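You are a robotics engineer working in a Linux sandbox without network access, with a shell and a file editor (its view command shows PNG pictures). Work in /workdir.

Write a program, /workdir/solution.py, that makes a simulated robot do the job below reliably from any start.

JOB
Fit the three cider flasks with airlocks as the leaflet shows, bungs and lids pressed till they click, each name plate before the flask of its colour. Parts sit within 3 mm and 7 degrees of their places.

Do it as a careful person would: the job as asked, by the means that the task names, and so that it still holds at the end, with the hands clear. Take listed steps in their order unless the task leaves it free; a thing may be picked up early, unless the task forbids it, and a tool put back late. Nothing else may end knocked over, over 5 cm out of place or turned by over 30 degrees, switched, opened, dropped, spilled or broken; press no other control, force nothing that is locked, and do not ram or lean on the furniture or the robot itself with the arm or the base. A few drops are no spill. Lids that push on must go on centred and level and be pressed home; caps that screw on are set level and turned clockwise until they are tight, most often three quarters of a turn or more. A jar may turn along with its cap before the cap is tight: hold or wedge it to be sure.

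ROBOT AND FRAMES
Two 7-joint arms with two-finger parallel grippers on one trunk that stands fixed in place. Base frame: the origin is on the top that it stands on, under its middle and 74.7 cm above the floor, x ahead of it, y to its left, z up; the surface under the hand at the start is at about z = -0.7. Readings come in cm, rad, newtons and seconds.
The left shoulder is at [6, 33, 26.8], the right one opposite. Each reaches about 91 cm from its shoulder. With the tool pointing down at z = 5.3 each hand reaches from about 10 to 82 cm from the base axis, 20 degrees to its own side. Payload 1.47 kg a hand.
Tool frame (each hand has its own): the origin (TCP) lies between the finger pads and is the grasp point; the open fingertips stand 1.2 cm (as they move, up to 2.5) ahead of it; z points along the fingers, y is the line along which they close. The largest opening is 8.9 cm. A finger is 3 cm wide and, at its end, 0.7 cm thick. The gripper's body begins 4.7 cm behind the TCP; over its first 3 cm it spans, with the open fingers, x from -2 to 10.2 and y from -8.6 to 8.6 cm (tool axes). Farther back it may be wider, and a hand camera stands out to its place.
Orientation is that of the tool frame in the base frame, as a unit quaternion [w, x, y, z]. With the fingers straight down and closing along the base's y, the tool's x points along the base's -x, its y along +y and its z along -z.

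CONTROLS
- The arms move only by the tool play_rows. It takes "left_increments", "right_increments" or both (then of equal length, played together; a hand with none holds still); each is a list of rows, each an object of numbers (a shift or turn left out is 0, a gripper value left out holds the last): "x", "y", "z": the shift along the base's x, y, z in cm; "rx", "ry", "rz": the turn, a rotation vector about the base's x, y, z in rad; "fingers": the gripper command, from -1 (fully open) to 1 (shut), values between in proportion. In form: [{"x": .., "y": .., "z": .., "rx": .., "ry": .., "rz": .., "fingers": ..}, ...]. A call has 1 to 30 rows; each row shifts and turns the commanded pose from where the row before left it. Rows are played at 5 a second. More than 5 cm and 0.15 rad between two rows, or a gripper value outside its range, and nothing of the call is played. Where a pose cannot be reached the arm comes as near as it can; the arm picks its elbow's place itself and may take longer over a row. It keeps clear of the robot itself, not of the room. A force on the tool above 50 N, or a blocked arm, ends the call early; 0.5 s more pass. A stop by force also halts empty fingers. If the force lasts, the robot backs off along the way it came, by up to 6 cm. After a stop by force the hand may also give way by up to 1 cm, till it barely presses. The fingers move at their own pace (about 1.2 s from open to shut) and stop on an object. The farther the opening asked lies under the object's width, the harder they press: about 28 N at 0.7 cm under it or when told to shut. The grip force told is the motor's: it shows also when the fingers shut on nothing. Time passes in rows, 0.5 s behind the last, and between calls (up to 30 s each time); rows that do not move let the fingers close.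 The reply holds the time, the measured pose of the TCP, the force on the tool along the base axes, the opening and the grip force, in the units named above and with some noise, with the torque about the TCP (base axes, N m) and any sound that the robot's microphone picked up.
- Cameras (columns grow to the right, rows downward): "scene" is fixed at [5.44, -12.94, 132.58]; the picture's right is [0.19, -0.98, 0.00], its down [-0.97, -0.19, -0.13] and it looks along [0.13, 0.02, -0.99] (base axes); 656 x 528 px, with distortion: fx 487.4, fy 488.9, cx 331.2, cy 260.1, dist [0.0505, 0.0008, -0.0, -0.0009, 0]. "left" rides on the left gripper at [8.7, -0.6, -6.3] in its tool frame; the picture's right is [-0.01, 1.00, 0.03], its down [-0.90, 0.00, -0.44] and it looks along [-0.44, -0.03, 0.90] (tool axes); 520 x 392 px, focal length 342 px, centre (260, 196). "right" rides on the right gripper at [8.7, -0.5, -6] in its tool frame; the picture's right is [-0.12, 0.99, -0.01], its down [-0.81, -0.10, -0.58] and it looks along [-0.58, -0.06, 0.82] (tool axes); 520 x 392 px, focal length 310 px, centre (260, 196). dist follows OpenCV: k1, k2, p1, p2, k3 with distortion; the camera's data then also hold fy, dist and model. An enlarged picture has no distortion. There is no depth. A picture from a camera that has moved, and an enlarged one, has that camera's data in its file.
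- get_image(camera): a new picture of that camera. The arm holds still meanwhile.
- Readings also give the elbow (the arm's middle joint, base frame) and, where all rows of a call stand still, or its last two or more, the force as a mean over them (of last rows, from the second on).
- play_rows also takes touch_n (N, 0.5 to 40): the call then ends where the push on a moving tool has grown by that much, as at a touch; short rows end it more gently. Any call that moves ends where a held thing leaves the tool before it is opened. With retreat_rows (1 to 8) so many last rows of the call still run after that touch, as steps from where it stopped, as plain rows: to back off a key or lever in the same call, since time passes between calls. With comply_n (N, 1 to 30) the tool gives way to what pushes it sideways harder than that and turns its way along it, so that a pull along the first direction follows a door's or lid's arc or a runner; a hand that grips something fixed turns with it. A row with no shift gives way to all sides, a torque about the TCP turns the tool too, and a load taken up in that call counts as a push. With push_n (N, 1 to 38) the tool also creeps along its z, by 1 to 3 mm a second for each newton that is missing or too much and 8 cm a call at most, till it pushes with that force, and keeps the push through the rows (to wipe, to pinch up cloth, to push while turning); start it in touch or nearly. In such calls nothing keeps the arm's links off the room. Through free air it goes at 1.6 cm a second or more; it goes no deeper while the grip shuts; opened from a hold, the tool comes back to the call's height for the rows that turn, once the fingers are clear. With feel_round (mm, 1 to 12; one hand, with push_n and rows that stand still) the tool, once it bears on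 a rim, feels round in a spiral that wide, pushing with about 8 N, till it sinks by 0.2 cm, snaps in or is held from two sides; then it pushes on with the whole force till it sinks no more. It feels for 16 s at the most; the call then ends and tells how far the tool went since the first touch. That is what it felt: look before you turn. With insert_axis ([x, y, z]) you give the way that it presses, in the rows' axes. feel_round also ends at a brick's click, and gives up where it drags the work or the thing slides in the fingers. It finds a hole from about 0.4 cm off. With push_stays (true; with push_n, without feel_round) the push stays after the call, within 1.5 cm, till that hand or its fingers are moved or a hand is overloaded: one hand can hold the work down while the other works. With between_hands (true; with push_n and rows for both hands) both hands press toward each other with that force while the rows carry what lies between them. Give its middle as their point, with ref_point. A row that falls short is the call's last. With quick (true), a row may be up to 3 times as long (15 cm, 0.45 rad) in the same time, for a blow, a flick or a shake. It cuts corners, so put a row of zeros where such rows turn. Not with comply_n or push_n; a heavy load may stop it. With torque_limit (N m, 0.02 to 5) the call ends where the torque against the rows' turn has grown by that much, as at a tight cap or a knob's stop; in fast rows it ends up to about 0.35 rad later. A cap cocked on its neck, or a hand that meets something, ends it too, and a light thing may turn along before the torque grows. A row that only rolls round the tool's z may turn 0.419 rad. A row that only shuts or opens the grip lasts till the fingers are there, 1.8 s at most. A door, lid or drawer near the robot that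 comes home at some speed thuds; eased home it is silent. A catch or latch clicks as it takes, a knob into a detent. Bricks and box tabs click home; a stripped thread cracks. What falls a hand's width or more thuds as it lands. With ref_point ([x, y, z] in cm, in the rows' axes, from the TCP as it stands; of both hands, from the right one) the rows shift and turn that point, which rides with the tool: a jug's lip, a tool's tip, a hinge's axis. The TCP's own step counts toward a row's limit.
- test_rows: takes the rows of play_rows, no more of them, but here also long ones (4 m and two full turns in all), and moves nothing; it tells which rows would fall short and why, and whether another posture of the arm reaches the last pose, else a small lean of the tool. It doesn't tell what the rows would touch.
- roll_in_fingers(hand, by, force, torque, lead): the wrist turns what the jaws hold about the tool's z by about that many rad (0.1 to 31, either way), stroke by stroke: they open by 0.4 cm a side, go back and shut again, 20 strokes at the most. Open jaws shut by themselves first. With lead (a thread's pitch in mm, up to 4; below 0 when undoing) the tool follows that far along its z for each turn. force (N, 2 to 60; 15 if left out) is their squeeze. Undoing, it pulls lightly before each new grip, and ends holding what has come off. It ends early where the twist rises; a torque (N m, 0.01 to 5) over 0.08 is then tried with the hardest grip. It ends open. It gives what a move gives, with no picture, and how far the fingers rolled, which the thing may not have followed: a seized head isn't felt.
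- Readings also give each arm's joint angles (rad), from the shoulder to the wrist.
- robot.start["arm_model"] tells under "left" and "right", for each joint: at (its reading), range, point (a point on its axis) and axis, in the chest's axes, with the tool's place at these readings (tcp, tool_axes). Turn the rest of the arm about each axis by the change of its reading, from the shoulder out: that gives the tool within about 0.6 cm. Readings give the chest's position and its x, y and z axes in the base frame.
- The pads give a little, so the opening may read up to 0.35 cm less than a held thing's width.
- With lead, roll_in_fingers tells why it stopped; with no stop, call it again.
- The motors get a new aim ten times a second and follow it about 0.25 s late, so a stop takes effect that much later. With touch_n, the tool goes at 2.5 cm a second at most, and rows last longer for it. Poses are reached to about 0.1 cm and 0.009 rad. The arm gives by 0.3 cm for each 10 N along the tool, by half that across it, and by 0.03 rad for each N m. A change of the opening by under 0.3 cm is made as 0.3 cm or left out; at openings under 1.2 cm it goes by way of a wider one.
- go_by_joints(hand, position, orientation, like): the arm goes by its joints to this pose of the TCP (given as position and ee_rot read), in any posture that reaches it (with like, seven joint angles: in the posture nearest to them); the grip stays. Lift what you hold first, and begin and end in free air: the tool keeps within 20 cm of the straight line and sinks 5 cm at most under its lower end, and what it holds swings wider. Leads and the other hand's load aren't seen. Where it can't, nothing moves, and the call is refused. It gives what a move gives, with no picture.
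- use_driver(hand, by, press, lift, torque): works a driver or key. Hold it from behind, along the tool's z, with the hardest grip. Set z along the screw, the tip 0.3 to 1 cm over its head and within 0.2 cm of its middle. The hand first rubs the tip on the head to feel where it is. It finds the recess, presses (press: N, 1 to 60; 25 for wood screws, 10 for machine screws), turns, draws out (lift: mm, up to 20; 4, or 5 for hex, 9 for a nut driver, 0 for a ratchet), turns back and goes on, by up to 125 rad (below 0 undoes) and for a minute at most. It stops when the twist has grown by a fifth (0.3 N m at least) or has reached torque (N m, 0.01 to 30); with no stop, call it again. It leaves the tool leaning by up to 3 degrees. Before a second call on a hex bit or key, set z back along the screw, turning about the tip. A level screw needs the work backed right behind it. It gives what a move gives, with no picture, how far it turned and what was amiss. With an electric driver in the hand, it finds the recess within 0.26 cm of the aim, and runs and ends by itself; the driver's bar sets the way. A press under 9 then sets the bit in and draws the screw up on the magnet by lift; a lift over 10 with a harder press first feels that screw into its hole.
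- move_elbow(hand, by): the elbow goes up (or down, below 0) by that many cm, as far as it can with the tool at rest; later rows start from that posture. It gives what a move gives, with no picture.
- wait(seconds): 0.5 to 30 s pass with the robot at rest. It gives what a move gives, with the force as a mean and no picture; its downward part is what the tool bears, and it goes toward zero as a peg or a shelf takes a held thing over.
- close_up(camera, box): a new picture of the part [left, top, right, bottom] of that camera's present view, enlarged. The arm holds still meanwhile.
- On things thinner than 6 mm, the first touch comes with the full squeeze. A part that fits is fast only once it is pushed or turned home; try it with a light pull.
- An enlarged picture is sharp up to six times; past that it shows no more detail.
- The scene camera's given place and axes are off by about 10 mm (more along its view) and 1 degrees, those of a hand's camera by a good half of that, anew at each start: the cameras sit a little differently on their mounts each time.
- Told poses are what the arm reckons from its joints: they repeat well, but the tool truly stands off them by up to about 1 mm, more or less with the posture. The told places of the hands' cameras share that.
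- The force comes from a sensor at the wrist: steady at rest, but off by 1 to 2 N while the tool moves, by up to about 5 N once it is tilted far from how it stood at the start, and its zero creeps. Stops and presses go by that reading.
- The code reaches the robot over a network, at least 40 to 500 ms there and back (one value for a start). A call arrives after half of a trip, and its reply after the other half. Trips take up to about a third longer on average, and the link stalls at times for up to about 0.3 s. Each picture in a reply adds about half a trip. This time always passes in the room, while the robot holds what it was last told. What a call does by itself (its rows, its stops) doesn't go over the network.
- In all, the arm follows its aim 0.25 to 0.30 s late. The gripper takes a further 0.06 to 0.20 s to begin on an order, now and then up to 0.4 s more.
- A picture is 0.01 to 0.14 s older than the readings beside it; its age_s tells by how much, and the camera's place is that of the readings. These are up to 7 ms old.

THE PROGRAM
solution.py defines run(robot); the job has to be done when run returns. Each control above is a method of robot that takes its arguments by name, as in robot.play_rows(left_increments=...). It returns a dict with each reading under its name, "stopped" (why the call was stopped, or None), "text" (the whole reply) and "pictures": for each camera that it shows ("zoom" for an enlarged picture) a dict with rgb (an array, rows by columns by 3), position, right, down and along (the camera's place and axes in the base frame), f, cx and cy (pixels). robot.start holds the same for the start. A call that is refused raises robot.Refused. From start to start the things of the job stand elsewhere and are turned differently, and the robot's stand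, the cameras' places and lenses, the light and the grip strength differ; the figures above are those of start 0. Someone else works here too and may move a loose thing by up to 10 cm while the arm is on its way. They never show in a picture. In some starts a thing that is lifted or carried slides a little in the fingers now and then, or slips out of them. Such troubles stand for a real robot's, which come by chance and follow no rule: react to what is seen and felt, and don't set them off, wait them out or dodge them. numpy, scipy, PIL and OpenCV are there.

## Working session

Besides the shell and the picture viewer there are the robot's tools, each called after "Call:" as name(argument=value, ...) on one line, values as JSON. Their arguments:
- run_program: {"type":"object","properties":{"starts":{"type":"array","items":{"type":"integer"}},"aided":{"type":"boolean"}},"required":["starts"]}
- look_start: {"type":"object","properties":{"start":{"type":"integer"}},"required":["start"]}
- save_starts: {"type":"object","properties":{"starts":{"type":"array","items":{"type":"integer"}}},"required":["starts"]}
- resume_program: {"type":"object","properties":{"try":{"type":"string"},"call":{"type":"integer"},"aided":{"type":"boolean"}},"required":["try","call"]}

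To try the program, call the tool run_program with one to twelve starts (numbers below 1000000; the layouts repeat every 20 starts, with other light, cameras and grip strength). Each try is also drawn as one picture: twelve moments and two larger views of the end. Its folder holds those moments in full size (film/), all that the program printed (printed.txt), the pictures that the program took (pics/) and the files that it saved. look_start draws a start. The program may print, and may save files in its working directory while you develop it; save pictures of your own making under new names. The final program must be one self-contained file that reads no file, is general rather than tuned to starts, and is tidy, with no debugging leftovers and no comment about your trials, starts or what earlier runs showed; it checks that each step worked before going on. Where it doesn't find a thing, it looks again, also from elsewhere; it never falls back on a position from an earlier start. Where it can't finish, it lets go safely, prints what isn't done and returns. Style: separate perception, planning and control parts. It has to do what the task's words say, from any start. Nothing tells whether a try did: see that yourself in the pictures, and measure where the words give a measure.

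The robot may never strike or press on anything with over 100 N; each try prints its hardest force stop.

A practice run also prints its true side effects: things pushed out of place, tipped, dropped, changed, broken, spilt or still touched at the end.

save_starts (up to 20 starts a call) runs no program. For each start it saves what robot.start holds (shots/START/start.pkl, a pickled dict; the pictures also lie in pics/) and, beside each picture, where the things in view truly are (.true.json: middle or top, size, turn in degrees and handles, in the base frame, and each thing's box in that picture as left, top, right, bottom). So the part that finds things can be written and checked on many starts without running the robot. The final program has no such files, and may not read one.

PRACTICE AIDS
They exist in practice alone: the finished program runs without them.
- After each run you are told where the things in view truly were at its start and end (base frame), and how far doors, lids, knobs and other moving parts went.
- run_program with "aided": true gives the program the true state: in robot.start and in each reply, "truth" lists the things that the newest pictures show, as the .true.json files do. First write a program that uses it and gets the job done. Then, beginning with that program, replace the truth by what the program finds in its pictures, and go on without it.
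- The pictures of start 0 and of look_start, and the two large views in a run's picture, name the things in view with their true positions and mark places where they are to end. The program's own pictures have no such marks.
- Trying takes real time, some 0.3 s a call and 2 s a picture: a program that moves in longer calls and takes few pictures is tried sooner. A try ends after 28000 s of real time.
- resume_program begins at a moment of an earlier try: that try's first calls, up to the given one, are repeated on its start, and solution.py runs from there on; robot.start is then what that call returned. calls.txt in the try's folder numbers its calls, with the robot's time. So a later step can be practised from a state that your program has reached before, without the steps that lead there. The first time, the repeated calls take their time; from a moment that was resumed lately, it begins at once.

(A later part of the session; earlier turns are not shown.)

```bash
cd /workdir; cut -c1-150 runs/029_start113/printed.txt | head -90; head -24 runs/030_start113/printed.txt | cut -c1-140; ls runs/029_start113 runs/030_start113; head -30 runs/029_start113/calls.txt | cut -c1-200
```

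```text
bell[0.  0.1]/0 lid[-0.1  0. ] cup[35.0, 10.2, 21.3] p[35.01 10.29 29.84] F[0.0, 0.4, -0.1] 
steps (-0.2, 0) bell[0.  0.1]/0 lid[-0.3 -0.1] cup[35.0, 10.2, 21.3] p[34.81 10.19 29.3 ] F[0.0, 0.6, 0.0] 
    step bell[0.  0.1]/0 lid[-0.2 -0.1] cup[35.0, 10.2, 21.3] p[34.82 10.17 29.  ] F[0.0, 0.5, 0.0] 
    step bell[0.  0.1]/0 lid[-0.3 -0.1] cup[35.0, 10.2, 21.3] p[34.82 10.16 28.9 ] F[0.2, 0.5, -0.1] 
    step bell[0.  0.1]/0 lid[-0.2 -0.1] cup[35.0, 10.2, 21.3] p[34.8  10.17 28.79] F[0.1, 0.5, 0.4] 
    step bell[0.  0.2]/0 lid[-0.2 -0.1] cup[35.0, 10.2, 21.2] p[34.83 10.18 28.68] F[0.3, 0.5, 0.3] 
    step bell[0.  0.2]/0 lid[-0.2  0. ] cup[35.0, 10.2, 21.2] p[34.81 10.17 28.57] F[0.4, 0.4, 0.3] 
    step bell[0.  0.2]/0 lid[-0.2  0. ] cup[35.0, 10.2, 21.2] p[34.82 10.18 28.45] F[0.4, 0.3, 0.2] 
    step bell[0.  0.2]/0 lid[-0.2  0. ] cup[35.0, 10.2, 21.3] p[34.82 10.19 28.45] F[0.2, 0.4, 0.0] 
    step bell[0.  0.2]/1 lid[-0.2  0. ] cup[35.0, 10.2, 21.3] p[34.83 10.18 28.33] F[0.3, 0.4, 0.0] 
    step bell[-0.3 -0.2]/5 lid[-0.1  0. ] cup[34.9, 10.2, 21.3] p[34.84 10.18 28.27] F[0.2, 0.4, 0.5] 
    step bell[-0.4 -0.3]/2 lid[-0.1 -0.1] cup[34.9, 10.2, 21.3] p[34.86 10.17 28.24] F[0.6, 0.4, 1.8] 
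    up   bell[-0.3 -0.2]/4 lid[-0.3  0. ] cup[35.0, 10.2, 21.3] p[34.81 10.22 29.11] F[0.1, 0.6, -0.2] 
steps (0.2, 0) bell[-0.3 -0.2]/4 lid[0.1 0. ] cup[35.0, 10.2, 21.3] p[35.18 10.22 29.37] F[-0.1, 0.4, -0.2] 
    step bell[-0.3 -0.2]/4 lid[0.1 0. ] cup[35.0, 10.2, 21.3] p[35.16 10.2  29.01] F[0.0, 0.5, 0.0] 
    step bell[-0.3 -0.2]/3 lid[ 0.2 -0.1] cup[35.0, 10.2, 21.3] p[35.24 10.12 28.92] F[0.0, 0.6, 0.0] 
    step bell[-0.4 -0.2]/2 lid[ 0.2 -0.1] cup[35.0, 10.2, 21.3] p[35.24 10.12 28.9 ] F[0.0, 0.8, 1.8] 
    step bell[-0.4 -0.2]/2 lid[ 0.2 -0.1] cup[35.0, 10.2, 21.3] p[35.23 10.13 28.89] F[0.3, 0.7, 2.5] 
    step bell[-0.4 -0.2]/2 lid[ 0.2 -0.1] cup[35.0, 10.2, 21.3] p[35.26 10.16 28.85] F[0.2, 1.5, 4.0] 
    step bell[-0.2 -0.3]/4 lid[0. 0.] cup[35.1, 10.1, 21.3] p[35.2  10.13 28.49] F[0.2, 0.7, -0.2] 
    step bell[ 0.  -0.3]/5 lid[0. 0.] cup[35.1, 10.1, 21.3] p[35.21 10.18 28.42] F[0.1, 0.8, 0.4] 
    step bell[ 0.1 -0.3]/4 lid[0. 0.] cup[35.1, 10.1, 21.3] p[35.22 10.14 28.36] F[-0.1, 0.8, 0.9] 
    step bell[ 0.1 -0.3]/5 lid[0.1 0. ] cup[35.1, 10.1, 21.3] p[35.23 10.13 28.33] F[-0.2, 0.7, 2.2] 
    step bell[ 0.1 -0.3]/5 lid[0.1 0. ] cup[35.1, 10.1, 21.3] p[35.23 10.12 28.32] F[-0.6, 1.0, 4.1] 
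    up   bell[ 0.  -0.3]/3 lid[0. 0.] cup[35.1, 10.1, 21.3] p[35.19 10.2  29.15] F[0.1, 0.4, 0.0] 
base (-0.2, 0) bell[ 0.  -0.3]/3 lid[-0.3  0. ] cup[35.1, 10.1, 21.3] p[34.83 10.11 29.23] F[0.2, 0.6, -0.1] 
    down bell[ 0.  -0.1]/18 lid[-0.1 -0.1] cup[35.0, 10.2, 21.3] p[34.93 10.1  28.67] F[0.8, 0.4, 1.3] 
    up   bell[ 0.1 -0.4]/3 lid[-0.2  0. ] cup[35.0, 10.2, 21.3] p[34.83 10.19 29.23] F[0.2, 0.5, -0.2] 
base (0.2, 0) bell[ 0.1 -0.4]/3 lid[0.2 0. ] cup[35.0, 10.2, 21.3] p[35.24 10.17 29.34] F[0.2, 0.6, 0.1] 
    down bell[ 0.  -0.4]/4 lid[0. 0.] cup[35.1, 10.1, 21.3] p[35.25 10.22 28.82] F[-0.2, 0.8, 1.1] 
    up   bell[ 0.  -0.3]/4 lid[0. 0.] cup[35.1, 10.1, 21.3] p[35.27 10.18 29.29] F[0.4, 0.7, 0.0] 
base (0, -0.2) bell[-0.1 -0.5]/6 lid[-0.1 -0.1] cup[35.0, 10.1, 21.3] p[34.98 10.02 29.27] F[0.3, 0.8, -0.2] 
    down bell[ 0.  -0.5]/1 lid[ 0.  -0.1] cup[35.0, 10.1, 21.3] p[35.06 10.08 28.83] F[0.4, 0.5, -0.1] 
    up   bell[-0.1 -0.4]/6 lid[-0.1 -0.1] cup[35.0, 10.1, 21.3] p[34.98 10.02 29.32] F[0.2, 0.7, 0.0] 
base (0, 0.2) bell[ 0.  -0.4]/4 lid[-0.1  0.2] cup[35.0, 10.1, 21.3] p[34.99 10.39 29.31] F[0.1, 0.5, -0.1] 
    down bell[ 0.  -0.2]/18 lid[0. 0.] cup[35.0, 10.2, 21.2] p[35.04 10.28 28.95] F[0.1, 0.7, 0.6] 
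    up   bell[-0.1 -0.2]/15 lid[-0.1  0.1] cup[35.0, 10.2, 21.3] p[34.99 10.39 29.28] F[0.3, 0.7, 0.0] 
slow (-0.2, 0) bell[-0.1 -0.3]/13 lid[-0.2 -0.1] cup[35.0, 10.2, 21.3] p[34.89 10.17 29.27] F[0.4, 0.6, 0.0] 
    down bell[-0.1 -0.2]/18 lid[-0.1 -0.1] cup[35.0, 10.2, 21.3] p[34.94 10.16 28.86] F[0.5, 0.4, 1.0] 
    up   bell[-0.2 -0.4]/8 lid[-0.2  0. ] cup[35.0, 10.2, 21.3] p[34.84 10.21 29.28] F[0.3, 0.8, 0.2] 
slow (0.2, 0) bell[-0.1 -0.4]/5 lid[ 0.2 -0.1] cup[35.0, 10.2, 21.3] p[35.25 10.18 29.31] F[0.2, 0.6, -0.3] 
    down bell[-0.1 -0.2]/18 lid[ 0.  -0.1] cup[35.1, 10.2, 21.3] p[35.21 10.14 28.86] F[-0.2, 0.9, 1.0] 
    up   bell[-0.1 -0.2]/15 lid[ 0.  -0.1] cup[35.1, 10.2, 21.3] p[35.24 10.13 29.28] F[0.1, 0.5, -0.1] 
slow (0, -0.2) bell[-0.1 -0.2]/16 lid[-0.1 -0.1] cup[35.0, 10.1, 21.3] p[35.03 10.01 29.26] F[0.3, 0.8, 0.0] 
    down bell[ 0.  -0.1]/18 lid[ 0.  -0.1] cup[35.0, 10.1, 21.3] p[35.07 10.05 28.86] F[0.2, 0.9, 1.0] 
    up   bell[-0.1 -0.2]/10 lid[ 0.  -0.1] cup[35.0, 10.1, 21.3] p[35.08 10.05 29.24] F[0.3, 1.0, 0.1] 
slow (0, 0.2) bell[-0.1 -0.4]/6 lid[-0.1  0.1] cup[35.0, 10.2, 21.2] p[34.99 10.4  29.33] F[0.3, 0.6, 0.0] 
    down bell[-0.1  0. ]/16 lid[-0.1  0.1] cup[35.0, 10.2, 21.3] p[35.03 10.38 28.89] F[0.7, -0.3, 1.4] 
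    up   bell[-0.1 -0.2]/12 lid[-0.1  0.1] cup[35.0, 10.2, 21.3] p[35.   10.41 29.27] F[0.2, 0.7, -0.1] 
fast (-0.2, 0) bell[-0.2 -0.3]/12 lid[-0.2  0. ] cup[34.9, 10.1, 21.3] p[34.74 10.19 29.3 ] F[0.5, 0.6, -0.1] 
    down bell[ 0.  -0.2]/3 lid[-0.1 -0.1] cup[35.0, 10.2, 21.3] p[34.96 10.19 28.73] F[2.3, 1.8, 7.6] 
    up   bell[-0.1 -0.2]/2 lid[-0.1  0. ] cup[34.9, 10.2, 21.3] p[34.79 10.2  28.81] F[1.3, 1.1, 1.5] 
fast (0.2, 0) bell[ 0.  -0.3]/0 lid[ 0.2 -0.1] cup[35.0, 10.2, 21.2] p[35.2  10.18 29.28] F[0.0, 0.8, 0.0] 
    down bell[ 0.3 -0.2]/5 lid[0.1 0. ] cup[35.1, 10.1, 21.3] p[35.17 10.16 28.73] F[-3.3, 2.5, 9.0] 
    up   bell[ 0.3 -0.2]/5 lid[0. 0.] cup[35.1, 10.1, 21.3] p[35.14 10.18 28.76] F[-0.7, 1.1, 1.3] 
fast (0, -0.2) bell[ 0.2 -0.2]/6 lid[ 0.  -0.1] cup[35.1, 10.1, 21.2] p[35.12 10.04 29.29] F[0.1, 0.5, -0.3] 
    down bell[ 0.1 -0.3]/5 lid[0. 0.] cup[35.1, 10.1, 21.3] p[35.12 10.08 28.7 ] F[-1.1, 4.2, 9.0] 
    up   bell[ 0.1 -0.5]/5 lid[-0.1 -0.2] cup[35.1, 10.1, 21.3] p[35.08  9.99 28.84] F[0.4, 1.1, 0.4] 
fast (0, 0.2) bell[ 0.2 -0.3]/0 lid[0.  0.2] cup[35.0, 10.2, 21.2] p[35.05 10.42 29.29] F[0.2, 0.3, 0.2] 
    down bell[0.2 0.4]/5 lid[0.1 0.1] cup[35.0, 10.2, 21.3] p[35.12 10.31 28.71] F[-0.9, 0.4, 8.2] 
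    up   bell[0.2 0.4]/4 lid[0.  0.1] cup[35.0, 10.2, 21.3] p[35.05 10.39 28.76] F[0.2, -0.2, 1.0] 
comply (-0.2, 0) bell[0.  0.4]/2 lid[-0.3  0. ] cup[35.0, 10.2, 21.3] p[34.77 10.26 29.32] F[0.7, 0.5, 0.1] 
    down bell[-0.3  0.3]/3 lid[-0.1  0. ] cup[35.0, 10.2, 21.3] p[34.93 10.22 28.73] F[2.1, 1.4, 8.0] 
    up   bell[-0.3  0.3]/3 lid[-0.1  0. ] cup[34.9, 10.2, 21.3] p[34.83 10.26 28.81] F[1.3, 0.7, 0.8] 
comply (0.2, 0) bell[-0.1  0.3]/0 lid[ 0.2 -0.1] cup[35.0, 10.2, 21.2] p[35.2  10.15 29.3 ] F[0.2, 0.6, -0.2] 
    down bell[0.1 0.3]/0 lid[0. 0.] cup[35.1, 10.1, 21.3] p[35.19 10.13 28.73] F[-2.8, 2.6, 8.8] 
    up   bell[0.1 0.3]/0 lid[0. 0.] cup[35.1, 10.1, 21.3] p[35.16 10.14 28.76] F[-0.3, 0.9, 0.9] 
comply (0, -0.2) bell[0.1 0.3]/0 lid[-0.1 -0.1] cup[35.1, 10.1, 21.2] p[35.06 10.02 29.3 ] F[0.3, 0.5, -0.4] 
    down bell[ 0.  -0.1]/0 lid[ 0.  -0.1] cup[35.1, 10.1, 21.3] p[35.12 10.08 28.73] F[-0.6, 4.2, 8.7] 
    up   bell[ 0.  -0.2]/1 lid[ 0.  -0.1] cup[35.0, 10.1, 21.3] p[35.02 10.07 28.76] F[0.6, 1.0, 0.6] 
comply (0, 0.2) bell[0. 0.]/0 lid[0.  0.3] cup[35.0, 10.1, 21.2] p[35.06 10.43 29.32] F[0.3, 0.4, 0.0] 
    down bell[0.  0.4]/4 lid[0.  0.1] cup[35.1, 10.2, 21.3] p[35.13 10.33 28.72] F[-0.5, -0.2, 7.7] 
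    up   bell[0.1 0.5]/4 lid[0.  0.1] cup[35.0, 10.2, 21.3] p[35.06 10.39 28.76] F[0.3, 0.0, 0.3] 
bell[0.  0.1]/0 lid[-0.1  0. ]27.3/0 cup[35.0, 10.2, 21.3] p[35.02 10.28 29.83] F[0.1, 0.4, -0.1] 
(-0.17, 0) bell[0.  0.1]/0 lid[-0.2 -0.1]26.5/0 cup[35.0, 10.2, 21.3] p[34.83 10.17 29.03] F[0.2, 0.5, -0.1] 
    down bell[0.1 0.1]/0 lid[-0.2  0. ]25.8/4 cup[35.0, 10.2, 21.3] p[34.86 10.17 28.42] F[0.2, 0.4, -0.1] 
    open bell[-0.4  0.1]/3 lid[0. 0.]25.5/0 cup[35.0, 10.2, 21.3] p[34.85 10.17 28.4 ] F[0.1, 0.4, 0.0] 
    shut bell[-0.4  0.1]/4 lid[0. 0.]25.5/0 cup[35.0, 10.2, 21.3] p[34.86 10.16 28.43] F[0.3, -0.3, 0.7] 
    push bell[-0.4  0.1]/2 lid[0. 0.]25.5/0 cup[35.0, 10.2, 21.3] p[34.89 10.13 28.43] F[-0.2, 0.3, 1.1] 
    up   bell[-0.4  0.2]/4 lid[0. 0.]26.2/0 cup[35.0, 10.2, 21.3] p[34.86 10.15 29.38] F[0.1, 0.6, -0.3] 
(0.17, 0) bell[-0.2  0.2]/13 lid[0.  0.1]25.9/1 cup[35.0, 10.2, 21.3] p[34.95 10.23 29.05] F[0.0, 0.4, -0.2] 
    down bell[-0.2  0.1]/18 lid[0. 0.]25.7/3 cup[35.1, 10.2, 21.3] p[35.01 10.17 28.82] F[0.1, 0.2, 0.9] 
    open bell[-0.2  0. ]/18 lid[0. 0.]25.6/4 cup[35.1, 10.2, 21.3] p[35.01 10.18 28.82] F[0.0, 0.5, 0.2] 
    shut bell[-0.1  0.1]/18 lid[0.1 0. ]25.6/3 cup[35.0, 10.2, 21.3] p[35.01 10.17 28.82] F[0.0, 0.3, 0.3] 
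    push bell[-0.1  0.1]/18 lid[0. 0.]25.6/3 cup[35.1, 10.2, 21.3] p[35.02 10.15 28.82] F[0.1, 0.3, 0.8] 
    up   bell[-0.3  0.2]/9 lid[0.  0.1]26.2/3 cup[35.0, 10.2, 21.2] p[34.97 10.23 29.37] F[0.4, 0.4, -0.1] 
(0.17, 0.05) bell[-0.1  0.2]/17 lid[0.1 0.1]25.8/3 cup[35.1, 10.3, 21.3] p[35.15 10.32 28.95] F[0.0, 0.5, 0.1] 
    down bell[0.  0.2]/17 lid[0.1 0.1]25.7/3 cup[35.1, 10.2, 21.3] p[35.15 10.25 28.89] F[0.0, 0.5, 0.5] 
    open bell[-0.1  0.1]/17 lid[0. 0.]25.7/3 cup[35.1, 10.2, 21.3] p[35.15 10.25 28.88] F[0.2, 0.8, 0.2] 
    shut bell[0.  0.1]/17 lid[0. 0.]25.6/3 cup[35.0, 10.2, 21.3] p[35.16 10.25 28.89] F[0.3, 0.5, 0.3] 
    push bell[-0.1  0.1]/17 lid[0. 0.]25.6/3 cup[35.1, 10.2, 21.2] p[35.18 10.22 28.88] F[0.0, 0.5, 0.8] 
    up   bell[-0.2  0.2]/14 lid[0. 0.]26.2/3 cup[35.1, 10.2, 21.3] p[35.15 10.24 29.4 ] F[0.1, 0.5, -0.4] 
(-0.17, -0.05) bell[-0.2  0.1]/16 lid[-0.1  0. ]25.8/3 cup[35.0, 10.2, 21.3] p[35.02 10.21 29.01] F[0.5, 0.5, -0.1] 
    down bell[-0.1  0.1]/18 lid[0. 0.]25.7/3 cup[35.0, 10.2, 21.2] p[35.07 10.21 28.9 ] F[0.6, 0.6, 0.5] 
    open bell[0.  0.1]/17 lid[0. 0.]25.7/4 cup[35.0, 10.2, 21.3] p[34.94 10.21 28.89] F[0.4, 0.4, -0.2] 
    shut bell[-0.1  0.2]/18 lid[0.  0.1]25.7/2 cup[35.0, 10.2, 21.3] p[34.94 10.21 28.89] F[0.5, 0.3, 0.0] 
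    push bell[0.  0.1]/18 lid[0. 0.]25.7/2 cup[35.0, 10.2, 21.3] p[34.98 10.16 28.88] F[0.4, 0.4, 0.3] 
runs/029_start113:
calls.txt
film
film.png
pics
printed.txt
solution.py

runs/030_start113:
calls.txt
film
film.png
pics
printed.txt
solution.py
1 3.4 s go_by_joints
2 3.5 s get_image
3 7.0 s go_by_joints
4 7.1 s get_image
5 11.2 s go_by_joints
6 13.8 s go_by_joints
7 13.9 s get_image
8 16.5 s go_by_joints
9 16.6 s get_image
10 18.3 s go_by_joints
11 18.4 s get_image
12 20.3 s go_by_joints
13 20.4 s get_image
14 23.5 s go_by_joints
15 26.4 s go_by_joints
16 28.8 s go_by_joints
17 31.0 s go_by_joints
18 31.0 s get_image
19 33.6 s go_by_joints
20 33.6 s get_image
21 37.1 s go_by_joints
22 37.2 s get_image
23 39.2 s go_by_joints
24 39.2 s get_image
25 72.4 s go_by_joints
26 72.5 s get_image
27 75.6 s play_rows
28 76.7 s go_by_joints
29 77.9 s go_by_joints
30 80.1 s play_rows
```

```bash
cd /workdir; cat src/28_near.py; cat dev/centre_cases.py dev/centre_test.py
```

```text
# ======================================================================================
# Perception: close looks
# ======================================================================================


def second_thoughts(part, like, view, world):
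    """A part and its likeness, or another account of it that fits a close view clearly better."""
    rivals = dict(accounts(part.shape, part.middle, [view], world))
    askew, askew_like = propped_up([part, *rivals], [view], world)
    doubt = 1.5 if is_upright(part) and not world.has_loss_near(part.middle) else 1.15
    best = max([(part, 1.15 * like), *rivals.items(), (askew, askew_like / doubt)], key=lambda pair: pair[1])[0]
    return best, likeness(best, [view], world)


def follow_up(world, view, wanted):
    """Corrects a wanted part and the things near it by a fresh view, and forgets those that are gone."""
    colour_chances(view, world)
    for thing in sorted(world.loose, key=view.zoom, reverse=True):
        needed = 0.25 if thing is wanted else 0.7
        if view.zoom(thing) > 10 and share_shown(thing, [view], world.screens()) > needed:
            is_part = thing.shape in KINDS
            can_turn = not (is_part and thing.shape.is_round and abs(thing.pose[2, 2]) > 0.8)
            seen, score = best_fit([thing], [view], world.screens(), sliding(0.4, 0.25 / thing.radius * can_turn))
            seen = right_way_round(seen, [view]) if thing is wanted else seen
            score = likeness(seen, [view], world) if is_part else score
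            if thing is wanted and score < SURE_LIKENESS:
                seen, score = second_thoughts(seen, score, view, world.without(thing))
            if score < LEAST_LIKENESS:
                world.lose(thing)
            elif is_part:
                thing.pose = seen.pose


def has_stayed(part, view, world):
    """Whether a part is, for all that a view shows, where it was seen a moment ago."""
    if share_shown(part, [view], world.screens()) < 0.25:
        return True
    colour_chances(view, world)
    seen, _ = best_fit([part], [view], world.screens(), sliding(0.3))
    return length(seen.middle - part.middle) < 0.6 and likeness(seen, [view], world) > LEAST_LIKENESS / 2


def squeezed(part, view):
    """A held part as it looks: the fingers flatten a rubber bung."""
    if part.shape is not BUNG:
        return part
    closing = inverse(part.pose) @ view.tool[:, 1]
    flattening = 1 - (view.arm.opening + PAD_GIVE) / np.ptp(part.corners @ view.tool[:3, 1])
    return replace(part, shape=BUNG.carried(np.eye(4) - flattening * np.outer(closing, closing)))


def find_held(part, view):
    """A part in the fingers, which may have slid or swung from where it was taken.

    The simplest account that fits is preferred. The size of a hard round part tells its distance, too.
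    """
    if view.arm.opening < EDGE_ON_WIDTH:
        return part
    x, y, z = view.tool[:3, :3].T
    model, across = squeezed(part, view), unit(np.cross(y, part.middle - view.eye))
    steady, score = best_fit([model], [view], (), freedom([0.15 * across, 0.1 * y], 0.002 * np.eye(3)))
    slid, slid_score = best_fit([model], [view], (), freedom([0.6 * x, 0.1 * y, 0.6 * z], 0.002 * np.eye(3)))
    swung, swung_score = best_fit([model, slid], [view], (), freedom([0.6 * x, 0.1 * y, 0.6 * z], [0.2 * y]))
    has_slid = slid_score > 1.2 * score or abs((steady.middle - model.middle) @ across) > 0.2
    held = slid if has_slid and slid_score > 0.95 * score else steady
    held = swung if swung_score > 1.2 * max(score, slid_score) else held
    if part.shape in (CUP, BELL, LID):
        held = settle(held, [view], (), freedom(0.3 * np.eye(3)), (2.5, 1.5, 1.2, 1.0))
    return replace(part, pose=held.pose)


def assembly(world):
    """The rack and what has been fitted to it, as one thing; the bells are hidden in their cups."""
    shapes = [RACK] + [kind.carried(shifted((FLASK_XS[flask], *kind.seat)))
                       for kind, flask in world.fitted if kind is not BELL]
    whole = Shape("assembly", [solid for shape in shapes for solid in shape.solids],
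                  [mark for shape in shapes for mark in shape.marks])
    return replace(world.rack, shape=whole)


def find_standing(plate, view, world):
    """A plate that is known to stand upright between the fingers, but not how far along them."""
    colour_chances(view, world)
    along, across, _ = plate.pose[:3, :3].T
    guesses = [replace(plate, pose=shifted(shift * along) @ plate.pose) for shift in (0.0, -0.8, 0.8)]
    return best_fit(guesses, [view], (), freedom([0.5 * along, 0.1 * across]))[0]


def find_seated(seat, view, world):
    """The part that a view shows at or next to a seat, or None. In doubt it stands upright."""
    colour_chances(view, world)
    offset = rack_offset(view, world, seat)
    expected = [replace(seat, pose=offset @ seat.pose)]
    upright, score = best_fit(expected, [view], world.screens(), sliding(0.25))
    cocked, cocked_score = best_fit(expected, [view], world.screens(), freedom(0.3 * np.eye(3), 0.15 * np.eye(3)))
    part = cocked if cocked_score > 1.25 * score else upright
    return replace(part, pose=inverse(offset) @ part.pose) if likeness(part, [view], world) > LEAST_LIKENESS else None


def rack_offset(view, world, part):
    """The motion that takes the rack from where it is thought to be to where a view shows it behind a part.

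    For a bell or a lid, only its cup counts. Down at the plates, too little is in view to tell the height.
    """
    if part.shape in (BELL, LID):
        cups = [world.seat(CUP, flask) for flask in range(len(FLASK_XS))]
        landmark, free = min(cups, key=lambda cup: length(cup.middle - part.middle)), sliding(0.2)
    else:
        landmark = assembly(world)
        free = freedom(0.2 * np.eye(3), 0.004 * np.eye(3)) if part.shape in AIRLOCK else sliding(0.15, 0.004)
    return fit(landmark, [view], [part], free).pose @ inverse(landmark.pose)


"""collects the looks at held lids and bells over their cups, with the truth"""
from off import *
from held_test import cases
out=[]
for d in sorted(glob.glob('/workdir/runs/02[2-58]_*')+glob.glob('/workdir/runs/0[3-9]*')+glob.glob('/workdir/runs/029*')):
    run=d.split('/')[-1]
    try: R=Run(run)
    except Exception: continue
    if R.L['calls'][0][0]=='old' or not R.L['log'][0]['truth']: continue
    C=R.L['calls']
    for c,w,v,p,t,slide in cases(run):
        if p.shape not in (LID,BELL) or p.middle[2]<20: continue
        a=v.arm; offs=[]; cups=[]
        for j in range(c-3,c+1):
            r=C[j][2]
            if not isinstance(r,dict) or 'left_position' not in r or j<c-1 and 0: continue
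            T=r.get('truth') or []; a.read(r)
            tt=[x for x in T if NAMES.get(x['name']) is p.shape and length(x['centre']-a.tool[:3,3])<4.5]
            if tt: offs.append(carried(inverse(a.tool),tt[0]['centre']))
        offs.append(carried(inverse(v.tool),t))
        for j in range(c-1,min(c+6,len(C))):
            r=C[j][2]
            if isinstance(r,dict): cups+=[x['centre'] for x in r.get('truth') or [] if x['name']=='airlock cup' and length((x['centre']-p.middle)[:2])<2]
        if not cups: continue
        out.append(dict(run=run,c=c,prior=(p.shape.name,p.pose,p.scale),held=carried(v.tool,np.mean(offs,0)),cup=np.mean(cups,0),slide=slide))
pickle.dump(out,open('/workdir/data/centre.pkl','wb')); print(len(out))
from off import *
def each():
    R=None
    for D in pickle.load(open('/workdir/data/centre.pkl','rb')):
        if R is None or not R.dir.endswith(D['run']): R=Run(D['run'])
        w=R.world(D['c']); v=R.view(D['c']); p=Thing(SH[D['prior'][0]],*D['prior'][1:])
        i=min(range(3),key=lambda i:length((w.seat(CUP,i).middle-p.middle)[:2]))
        y=v.tool[:3,1]; y=unit(y*(1,1,0)); x=np.cross(y,-Z)
        yield D,w,v,p,i,np.array([x,y,Z]).T
def report(f):
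    E={LID:[],BELL:[]}
    for D,w,v,p,i,A in each():
        held,cup=f(w,v,p,i); eh=(held.middle-D['held'])@A; ec=(cup.middle-D['cup'])@A; E[p.shape].append(np.r_[eh,ec,eh-ec])
        print(D['run'][-3:],D['c'],p.shape.name[:3],v.arm.side[0],'tilt%3d'%np.degrees(np.arccos(-v.tool[2,2].clip(-1,1))),'held',eh,'cup',ec,'diff',eh-ec,'*'*int(length((eh-ec)[:2])/.05))
    for k,e in E.items(): e=np.array(e); print(k.name,'mean',e.mean(0).round(3),'\n    sd',e.std(0).round(3),'rms',np.sqrt((e[:,6:8]**2).sum(1).mean()).round(3))
def now(w,v,p,i):
    held=find_held(p,v); cup=w.seat(CUP,i); return held,replace(cup,pose=rack_offset(v,w,held)@cup.pose)
if __name__=='__main__': np.set_printoptions(precision=3,formatter={'float':lambda x:'%+.2f'%x}); report(now)
```

```bash
cd /workdir/dev; time python centre_cases.py; time python centre_test.py
```

```text
93
102 371 bel r tilt 14 held [-0.07 -0.05 +0.09] cup [-0.06 +0.02 +0.05] diff [-0.01 -0.07 +0.04] *
102 395 bel r tilt  0 held [-0.07 +0.01 +0.12] cup [-0.01 -0.04 +0.05] diff [-0.07 +0.05 +0.07] *
102 419 bel r tilt 15 held [-0.07 -0.04 +0.05] cup [-0.00 -0.01 +0.05] diff [-0.07 -0.03 -0.01] *
102 443 lid r tilt 15 held [-0.03 -0.00 +0.09] cup [-0.00 -0.03 +0.05] diff [-0.02 +0.03 +0.03] 
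102 467 lid r tilt  0 held [-0.08 +0.01 +0.06] cup [-0.04 -0.01 +0.05] diff [-0.04 +0.02 +0.00] 
102 494 lid r tilt 14 held [-0.04 +0.02 +0.05] cup [-0.05 -0.09 +0.04] diff [+0.01 +0.11 +0.01] **
103 499 bel r tilt 15 held [-0.09 +0.02 +0.06] cup [-0.06 +0.04 +0.06] diff [-0.03 -0.02 -0.00] 
103 523 bel r tilt  0 held [-0.08 -0.01 +0.05] cup [-0.10 -0.05 +0.06] diff [+0.02 +0.04 -0.01] 
103 547 bel r tilt  0 held [-0.05 -0.00 +0.07] cup [-0.14 +0.01 +0.06] diff [+0.09 -0.01 +0.01] *
103 573 lid l tilt 15 held [-0.05 +0.01 +0.06] cup [-0.09 +0.06 +0.06] diff [+0.03 -0.05 -0.00] *
103 596 lid l tilt  0 held [-0.08 +0.04 +0.09] cup [-0.08 +0.03 +0.06] diff [-0.00 +0.02 +0.03] 
103 623 lid r tilt 15 held [-0.10 +0.02 +0.05] cup [-0.09 +0.01 +0.06] diff [-0.02 +0.00 -0.01] 
115 511 bel r tilt  0 held [-0.06 +0.02 -0.04] cup [-0.06 +0.04 +0.07] diff [+0.00 -0.02 -0.11] 
115 535 bel r tilt  0 held [-0.08 +0.03 -0.08] cup [-0.12 +0.01 +0.07] diff [+0.04 +0.02 -0.14] 
115 559 bel r tilt  0 held [-0.08 +0.00 -0.04] cup [-0.07 -0.04 +0.07] diff [-0.01 +0.05 -0.10] 
115 583 lid r tilt 14 held [+0.02 -0.03 -0.08] cup [+0.05 -0.06 +0.07] diff [-0.03 +0.03 -0.15] 
115 606 lid r tilt 14 held [+0.00 -0.04 -0.06] cup [+0.08 -0.04 +0.07] diff [-0.08 +0.00 -0.13] *
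115 630 lid r tilt  0 held [+0.07 -0.03 -0.05] cup [+0.06 -0.06 +0.07] diff [+0.01 +0.03 -0.12] 
101 292 bel l tilt  0 held [-0.10 -0.01 +0.03] cup [-0.12 +0.02 +0.03] diff [+0.02 -0.03 -0.00] 
101 316 bel l tilt  0 held [-0.06 -0.00 +0.02] cup [-0.09 +0.04 +0.03] diff [+0.03 -0.05 -0.01] *
101 357 bel l tilt 15 held [-0.07 -0.07 -0.01] cup [+0.01 -0.03 +0.03] diff [-0.08 -0.04 -0.04] *
101 381 lid l tilt 15 held [-0.05 -0.09 -0.01] cup [-0.06 -0.09 +0.03] diff [+0.02 -0.00 -0.04] 
101 404 lid l tilt  0 held [-0.06 -0.03 -0.02] cup [-0.09 -0.06 +0.03] diff [+0.02 +0.03 -0.05] 
101 427 lid l tilt  0 held [-0.03 -0.04 +0.05] cup [-0.06 -0.03 +0.03] diff [+0.03 -0.01 +0.02] 
110 329 bel l tilt 29 held [-0.05 -0.05 -0.01] cup [-0.00 +0.02 -0.01] diff [-0.05 -0.08 -0.01] *
110 354 bel l tilt  0 held [-0.12 -0.03 -0.05] cup [-0.07 +0.00 -0.01] diff [-0.05 -0.03 -0.05] *
110 379 bel l tilt 14 held [-0.07 -0.07 +0.01] cup [-0.08 -0.07 -0.01] diff [+0.01 -0.01 +0.02] 
110 406 lid r tilt  0 held [-0.00 +0.04 -0.03] cup [-0.01 +0.02 -0.01] diff [+0.00 +0.02 -0.02] 
110 431 lid l tilt  0 held [-0.07 -0.01 -0.05] cup [-0.03 +0.01 -0.01] diff [-0.04 -0.02 -0.04] 
110 473 lid l tilt 14 held [-0.12 -0.08 -0.09] cup [-0.07 -0.08 -0.01] diff [-0.04 -0.01 -0.09] 
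112 529 bel r tilt  0 held [-0.06 -0.01 -0.01] cup [-0.02 -0.06 +0.06] diff [-0.04 +0.04 -0.07] *
112 553 bel r tilt  0 held [-0.09 -0.00 +0.00] cup [-0.11 -0.06 +0.06] diff [+0.02 +0.06 -0.06] *
112 577 lid r tilt  0 held [-0.09 -0.01 -0.03] cup [-0.07 -0.05 +0.04] diff [-0.02 +0.04 -0.06] 
104 307 bel r tilt  0 held [-0.05 +0.01 -0.11] cup [-0.08 +0.05 -0.07] diff [+0.04 -0.04 -0.04] *
104 331 bel r tilt  0 held [-0.07 +0.06 -0.16] cup [-0.03 -0.01 -0.07] diff [-0.05 +0.07 -0.09] *
104 360 bel r tilt  0 held [-0.05 -0.00 -0.12] cup [+0.01 -0.04 -0.07] diff [-0.06 +0.04 -0.05] *
104 384 lid r tilt  0 held [-0.02 +0.01 -0.14] cup [+0.02 +0.05 -0.07] diff [-0.04 -0.05 -0.07] *
104 407 lid r tilt 14 held [-0.06 +0.05 -0.10] cup [-0.02 +0.05 -0.07] diff [-0.04 +0.00 -0.04] 
104 430 lid r tilt  0 held [-0.05 +0.03 -0.18] cup [+0.01 +0.01 -0.07] diff [-0.06 +0.02 -0.11] *
106 285 bel r tilt  0 held [-0.03 +0.02 +0.12] cup [-0.04 -0.01 +0.00] diff [+0.01 +0.03 +0.12] 
106 309 bel r tilt 14 held [-0.16 +0.03 +0.00] cup [-0.10 +0.03 +0.00] diff [-0.06 -0.00 -0.00] *
106 333 lid r tilt  0 held [-0.06 +0.01 +0.10] cup [-0.08 +0.06 +0.00] diff [+0.02 -0.05 +0.10] *
106 356 lid r tilt  0 held [-0.07 +0.04 +0.06] cup [-0.08 +0.02 +0.00] diff [+0.02 +0.02 +0.06] 
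107 305 bel r tilt  0 held [-0.06 +0.06 -0.02] cup [+0.02 +0.03 +0.00] diff [-0.07 +0.03 -0.02] *
107 329 bel r tilt 14 held [-0.10 -0.03 +0.02] cup [-0.13 -0.02 +0.00] diff [+0.03 -0.01 +0.02] 
107 353 bel r tilt  0 held [-0.07 -0.02 +0.00] cup [-0.15 -0.03 +0.00] diff [+0.07 +0.01 +0.00] *
107 377 lid r tilt  0 held [-0.04 -0.03 -0.02] cup [-0.02 -0.06 +0.00] diff [-0.02 +0.02 -0.02] 
107 400 lid r tilt  0 held [-0.03 -0.03 -0.02] cup [-0.03 -0.03 +0.00] diff [-0.01 -0.01 -0.03] 
107 423 lid r tilt  0 held [-0.04 -0.04 -0.02] cup [-0.06 -0.03 +0.00] diff [+0.02 -0.01 -0.02] 
108 417 bel r tilt 14 held [-0.20 +0.07 -0.10] cup [-0.15 +0.04 -0.05] diff [-0.05 +0.03 -0.05] *
108 441 bel r tilt  0 held [-0.15 +0.10 -0.08] cup [-0.15 +0.12 -0.05] diff [+0.01 -0.02 -0.03] 
108 465 bel r tilt  0 held [-0.15 +0.10 -0.11] cup [-0.17 +0.08 -0.05] diff [+0.02 +0.02 -0.06] 
108 489 lid r tilt  0 held [-0.15 +0.03 -0.11] cup [-0.04 +0.08 -0.05] diff [-0.11 -0.05 -0.06] **
108 512 lid r tilt  0 held [-0.08 +0.07 -0.05] cup [-0.12 +0.07 -0.05] diff [+0.04 -0.00 +0.00] 
108 537 lid r tilt  0 held [-0.14 +0.08 -0.13] cup [-0.04 +0.10 -0.05] diff [-0.10 -0.02 -0.08] **
109 283 bel r tilt  0 held [-0.10 -0.03 -0.11] cup [-0.08 -0.07 +0.05] diff [-0.02 +0.04 -0.15] 
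109 309 bel l tilt  0 held [-0.15 -0.00 +0.14] cup [-0.20 -0.03 +0.05] diff [+0.05 +0.03 +0.09] *
109 335 bel r tilt  0 held [-0.08 -0.06 -0.07] cup [-0.04 -0.04 +0.05] diff [-0.04 -0.03 -0.11] 
109 359 lid r tilt  0 held [-0.01 -0.07 -0.13] cup [-0.05 -0.10 +0.02] diff [+0.04 +0.02 -0.14] 
109 382 lid r tilt  0 held [-0.08 -0.06 -0.12] cup [-0.08 -0.10 +0.02] diff [+0.00 +0.04 -0.13] 
109 405 lid r tilt  0 held [-0.04 -0.05 -0.12] cup [-0.01 +0.00 +0.03] diff [-0.03 -0.05 -0.15] *
111 389 bel l tilt 45 held [-0.00 -0.00 +0.08] cup [-0.05 +0.05 +0.03] diff [+0.05 -0.05 +0.05] *
111 415 bel r tilt 14 held [-0.06 -0.02 -0.02] cup [-0.08 -0.07 +0.03] diff [+0.02 +0.05 -0.05] *
111 439 bel r tilt 15 held [-0.11 -0.05 -0.11] cup [-0.08 -0.04 +0.03] diff [-0.02 -0.01 -0.13] 
111 463 lid r tilt  0 held [-0.07 -0.01 +0.01] cup [-0.11 +0.02 +0.01] diff [+0.04 -0.03 -0.01] 
111 486 lid r tilt  0 held [-0.11 -0.00 -0.04] cup [-0.11 +0.03 +0.03] diff [-0.00 -0.03 -0.07] 
111 511 lid l tilt 15 held [-0.10 -0.01 -0.03] cup [-0.13 +0.00 +0.03] diff [+0.03 -0.01 -0.06] 
113 338 bel l tilt  0 held [+0.01 -0.01 -0.06] cup [-0.05 +0.01 -0.05] diff [+0.06 -0.02 -0.01] *
113 362 bel l tilt  0 held [-0.02 -0.00 -0.08] cup [-0.10 +0.03 -0.05] diff [+0.08 -0.03 -0.03] *
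113 386 bel l tilt  0 held [-0.03 -0.01 -0.08] cup [-0.03 -0.01 -0.05] diff [-0.01 -0.00 -0.03] 
113 427 lid l tilt  0 held [-0.01 +0.00 -0.09] cup [+0.05 -0.06 -0.05] diff [-0.07 +0.07 -0.04] *
113 450 lid l tilt  0 held [-0.01 -0.01 -0.12] cup [+0.07 -0.08 -0.05] diff [-0.08 +0.08 -0.07] **
113 475 lid l tilt  0 held [+0.02 +0.01 -0.10] cup [+0.00 -0.06 -0.05] diff [+0.02 +0.07 -0.05] *
114 459 lid r tilt  0 held [-0.01 -0.05 -0.08] cup [-0.05 -0.02 -0.06] diff [+0.04 -0.03 -0.02] 
117 344 bel l tilt  0 held [-0.04 -0.04 -0.16] cup [-0.00 -0.04 -0.02] diff [-0.04 +0.00 -0.14] 
117 370 bel r tilt  0 held [-0.04 +0.08 -0.04] cup [-0.02 +0.13 -0.02] diff [-0.02 -0.05 -0.02] *
117 394 bel r tilt  0 held [-0.01 +0.06 -0.01] cup [+0.04 +0.10 -0.02] diff [-0.06 -0.04 +0.01] *
117 418 lid r tilt  0 held [-0.02 +0.09 -0.03] cup [+0.02 +0.05 -0.02] diff [-0.04 +0.03 -0.01] *
117 445 lid r tilt  0 held [+0.01 +0.04 +0.01] cup [-0.01 +0.10 -0.02] diff [+0.03 -0.06 +0.03] *
117 472 lid r tilt 14 held [-0.03 +0.06 -0.04] cup [+0.04 +0.07 -0.02] diff [-0.07 -0.01 -0.02] *
118 302 bel r tilt  0 held [-0.18 -0.00 -0.04] cup [-0.19 -0.01 +0.01] diff [+0.01 +0.00 -0.05] 
118 326 bel r tilt  0 held [-0.16 +0.00 -0.03] cup [-0.19 -0.05 +0.01] diff [+0.03 +0.05 -0.04] *
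118 350 bel r tilt  0 held [-0.17 +0.02 -0.03] cup [-0.13 -0.04 +0.01] diff [-0.05 +0.06 -0.03] *
118 374 lid r tilt 14 held [-0.12 -0.01 -0.05] cup [-0.12 -0.04 +0.01] diff [-0.00 +0.03 -0.06] 
118 399 lid r tilt  0 held [-0.16 -0.02 -0.01] cup [-0.13 -0.07 +0.01] diff [-0.03 +0.05 -0.02] *
118 424 lid r tilt  0 held [-0.13 -0.02 +0.02] cup [-0.15 -0.02 +0.01] diff [+0.03 -0.01 +0.01] 
119 363 bel l tilt 14 held [-0.04 +0.12 -0.01] cup [-0.07 +0.14 +0.01] diff [+0.02 -0.02 -0.02] 
119 387 bel l tilt 14 held [-0.03 +0.08 +0.03] cup [-0.01 +0.18 +0.01] diff [-0.03 -0.10 +0.02] *
119 413 bel r tilt 15 held [-0.24 -0.19 +0.04] cup [-0.20 -0.14 +0.01] diff [-0.04 -0.05 +0.03] *
119 437 bel r tilt 15 held [-0.12 -0.19 -0.02] cup [-0.05 -0.26 +0.01] diff [-0.07 +0.07 -0.03] *
119 463 lid l tilt 14 held [-0.02 +0.13 +0.05] cup [-0.04 +0.13 +0.01] diff [+0.02 -0.00 +0.04] 
119 490 lid r tilt  0 held [-0.16 -0.16 -0.01] cup [-0.17 -0.16 +0.01] diff [+0.01 -0.00 -0.02] 
119 516 lid r tilt  0 held [-0.17 -0.19 -0.01] cup [-0.17 -0.16 +0.01] diff [+0.00 -0.03 -0.02] 
lid mean [-0.06 -0.01 -0.03 -0.05 -0.01 +0.01 -0.01 +0.01 -0.04] 
    sd [+0.05 +0.06 +0.07 +0.06 +0.07 +0.04 +0.04 +0.04 +0.06] rms 0.054
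bell mean [-0.08 -0.00 -0.02 -0.08 -0.00 +0.01 -0.01 -0.00 -0.03] 
    sd [+0.05 +0.06 +0.07 +0.06 +0.07 +0.04 +0.04 +0.04 +0.06] rms 0.061
real	0m3.106s
user	0m2.569s
sys	0m0.627s

real	0m7.681s
user	0m7.692s
sys	0m0.188s
```

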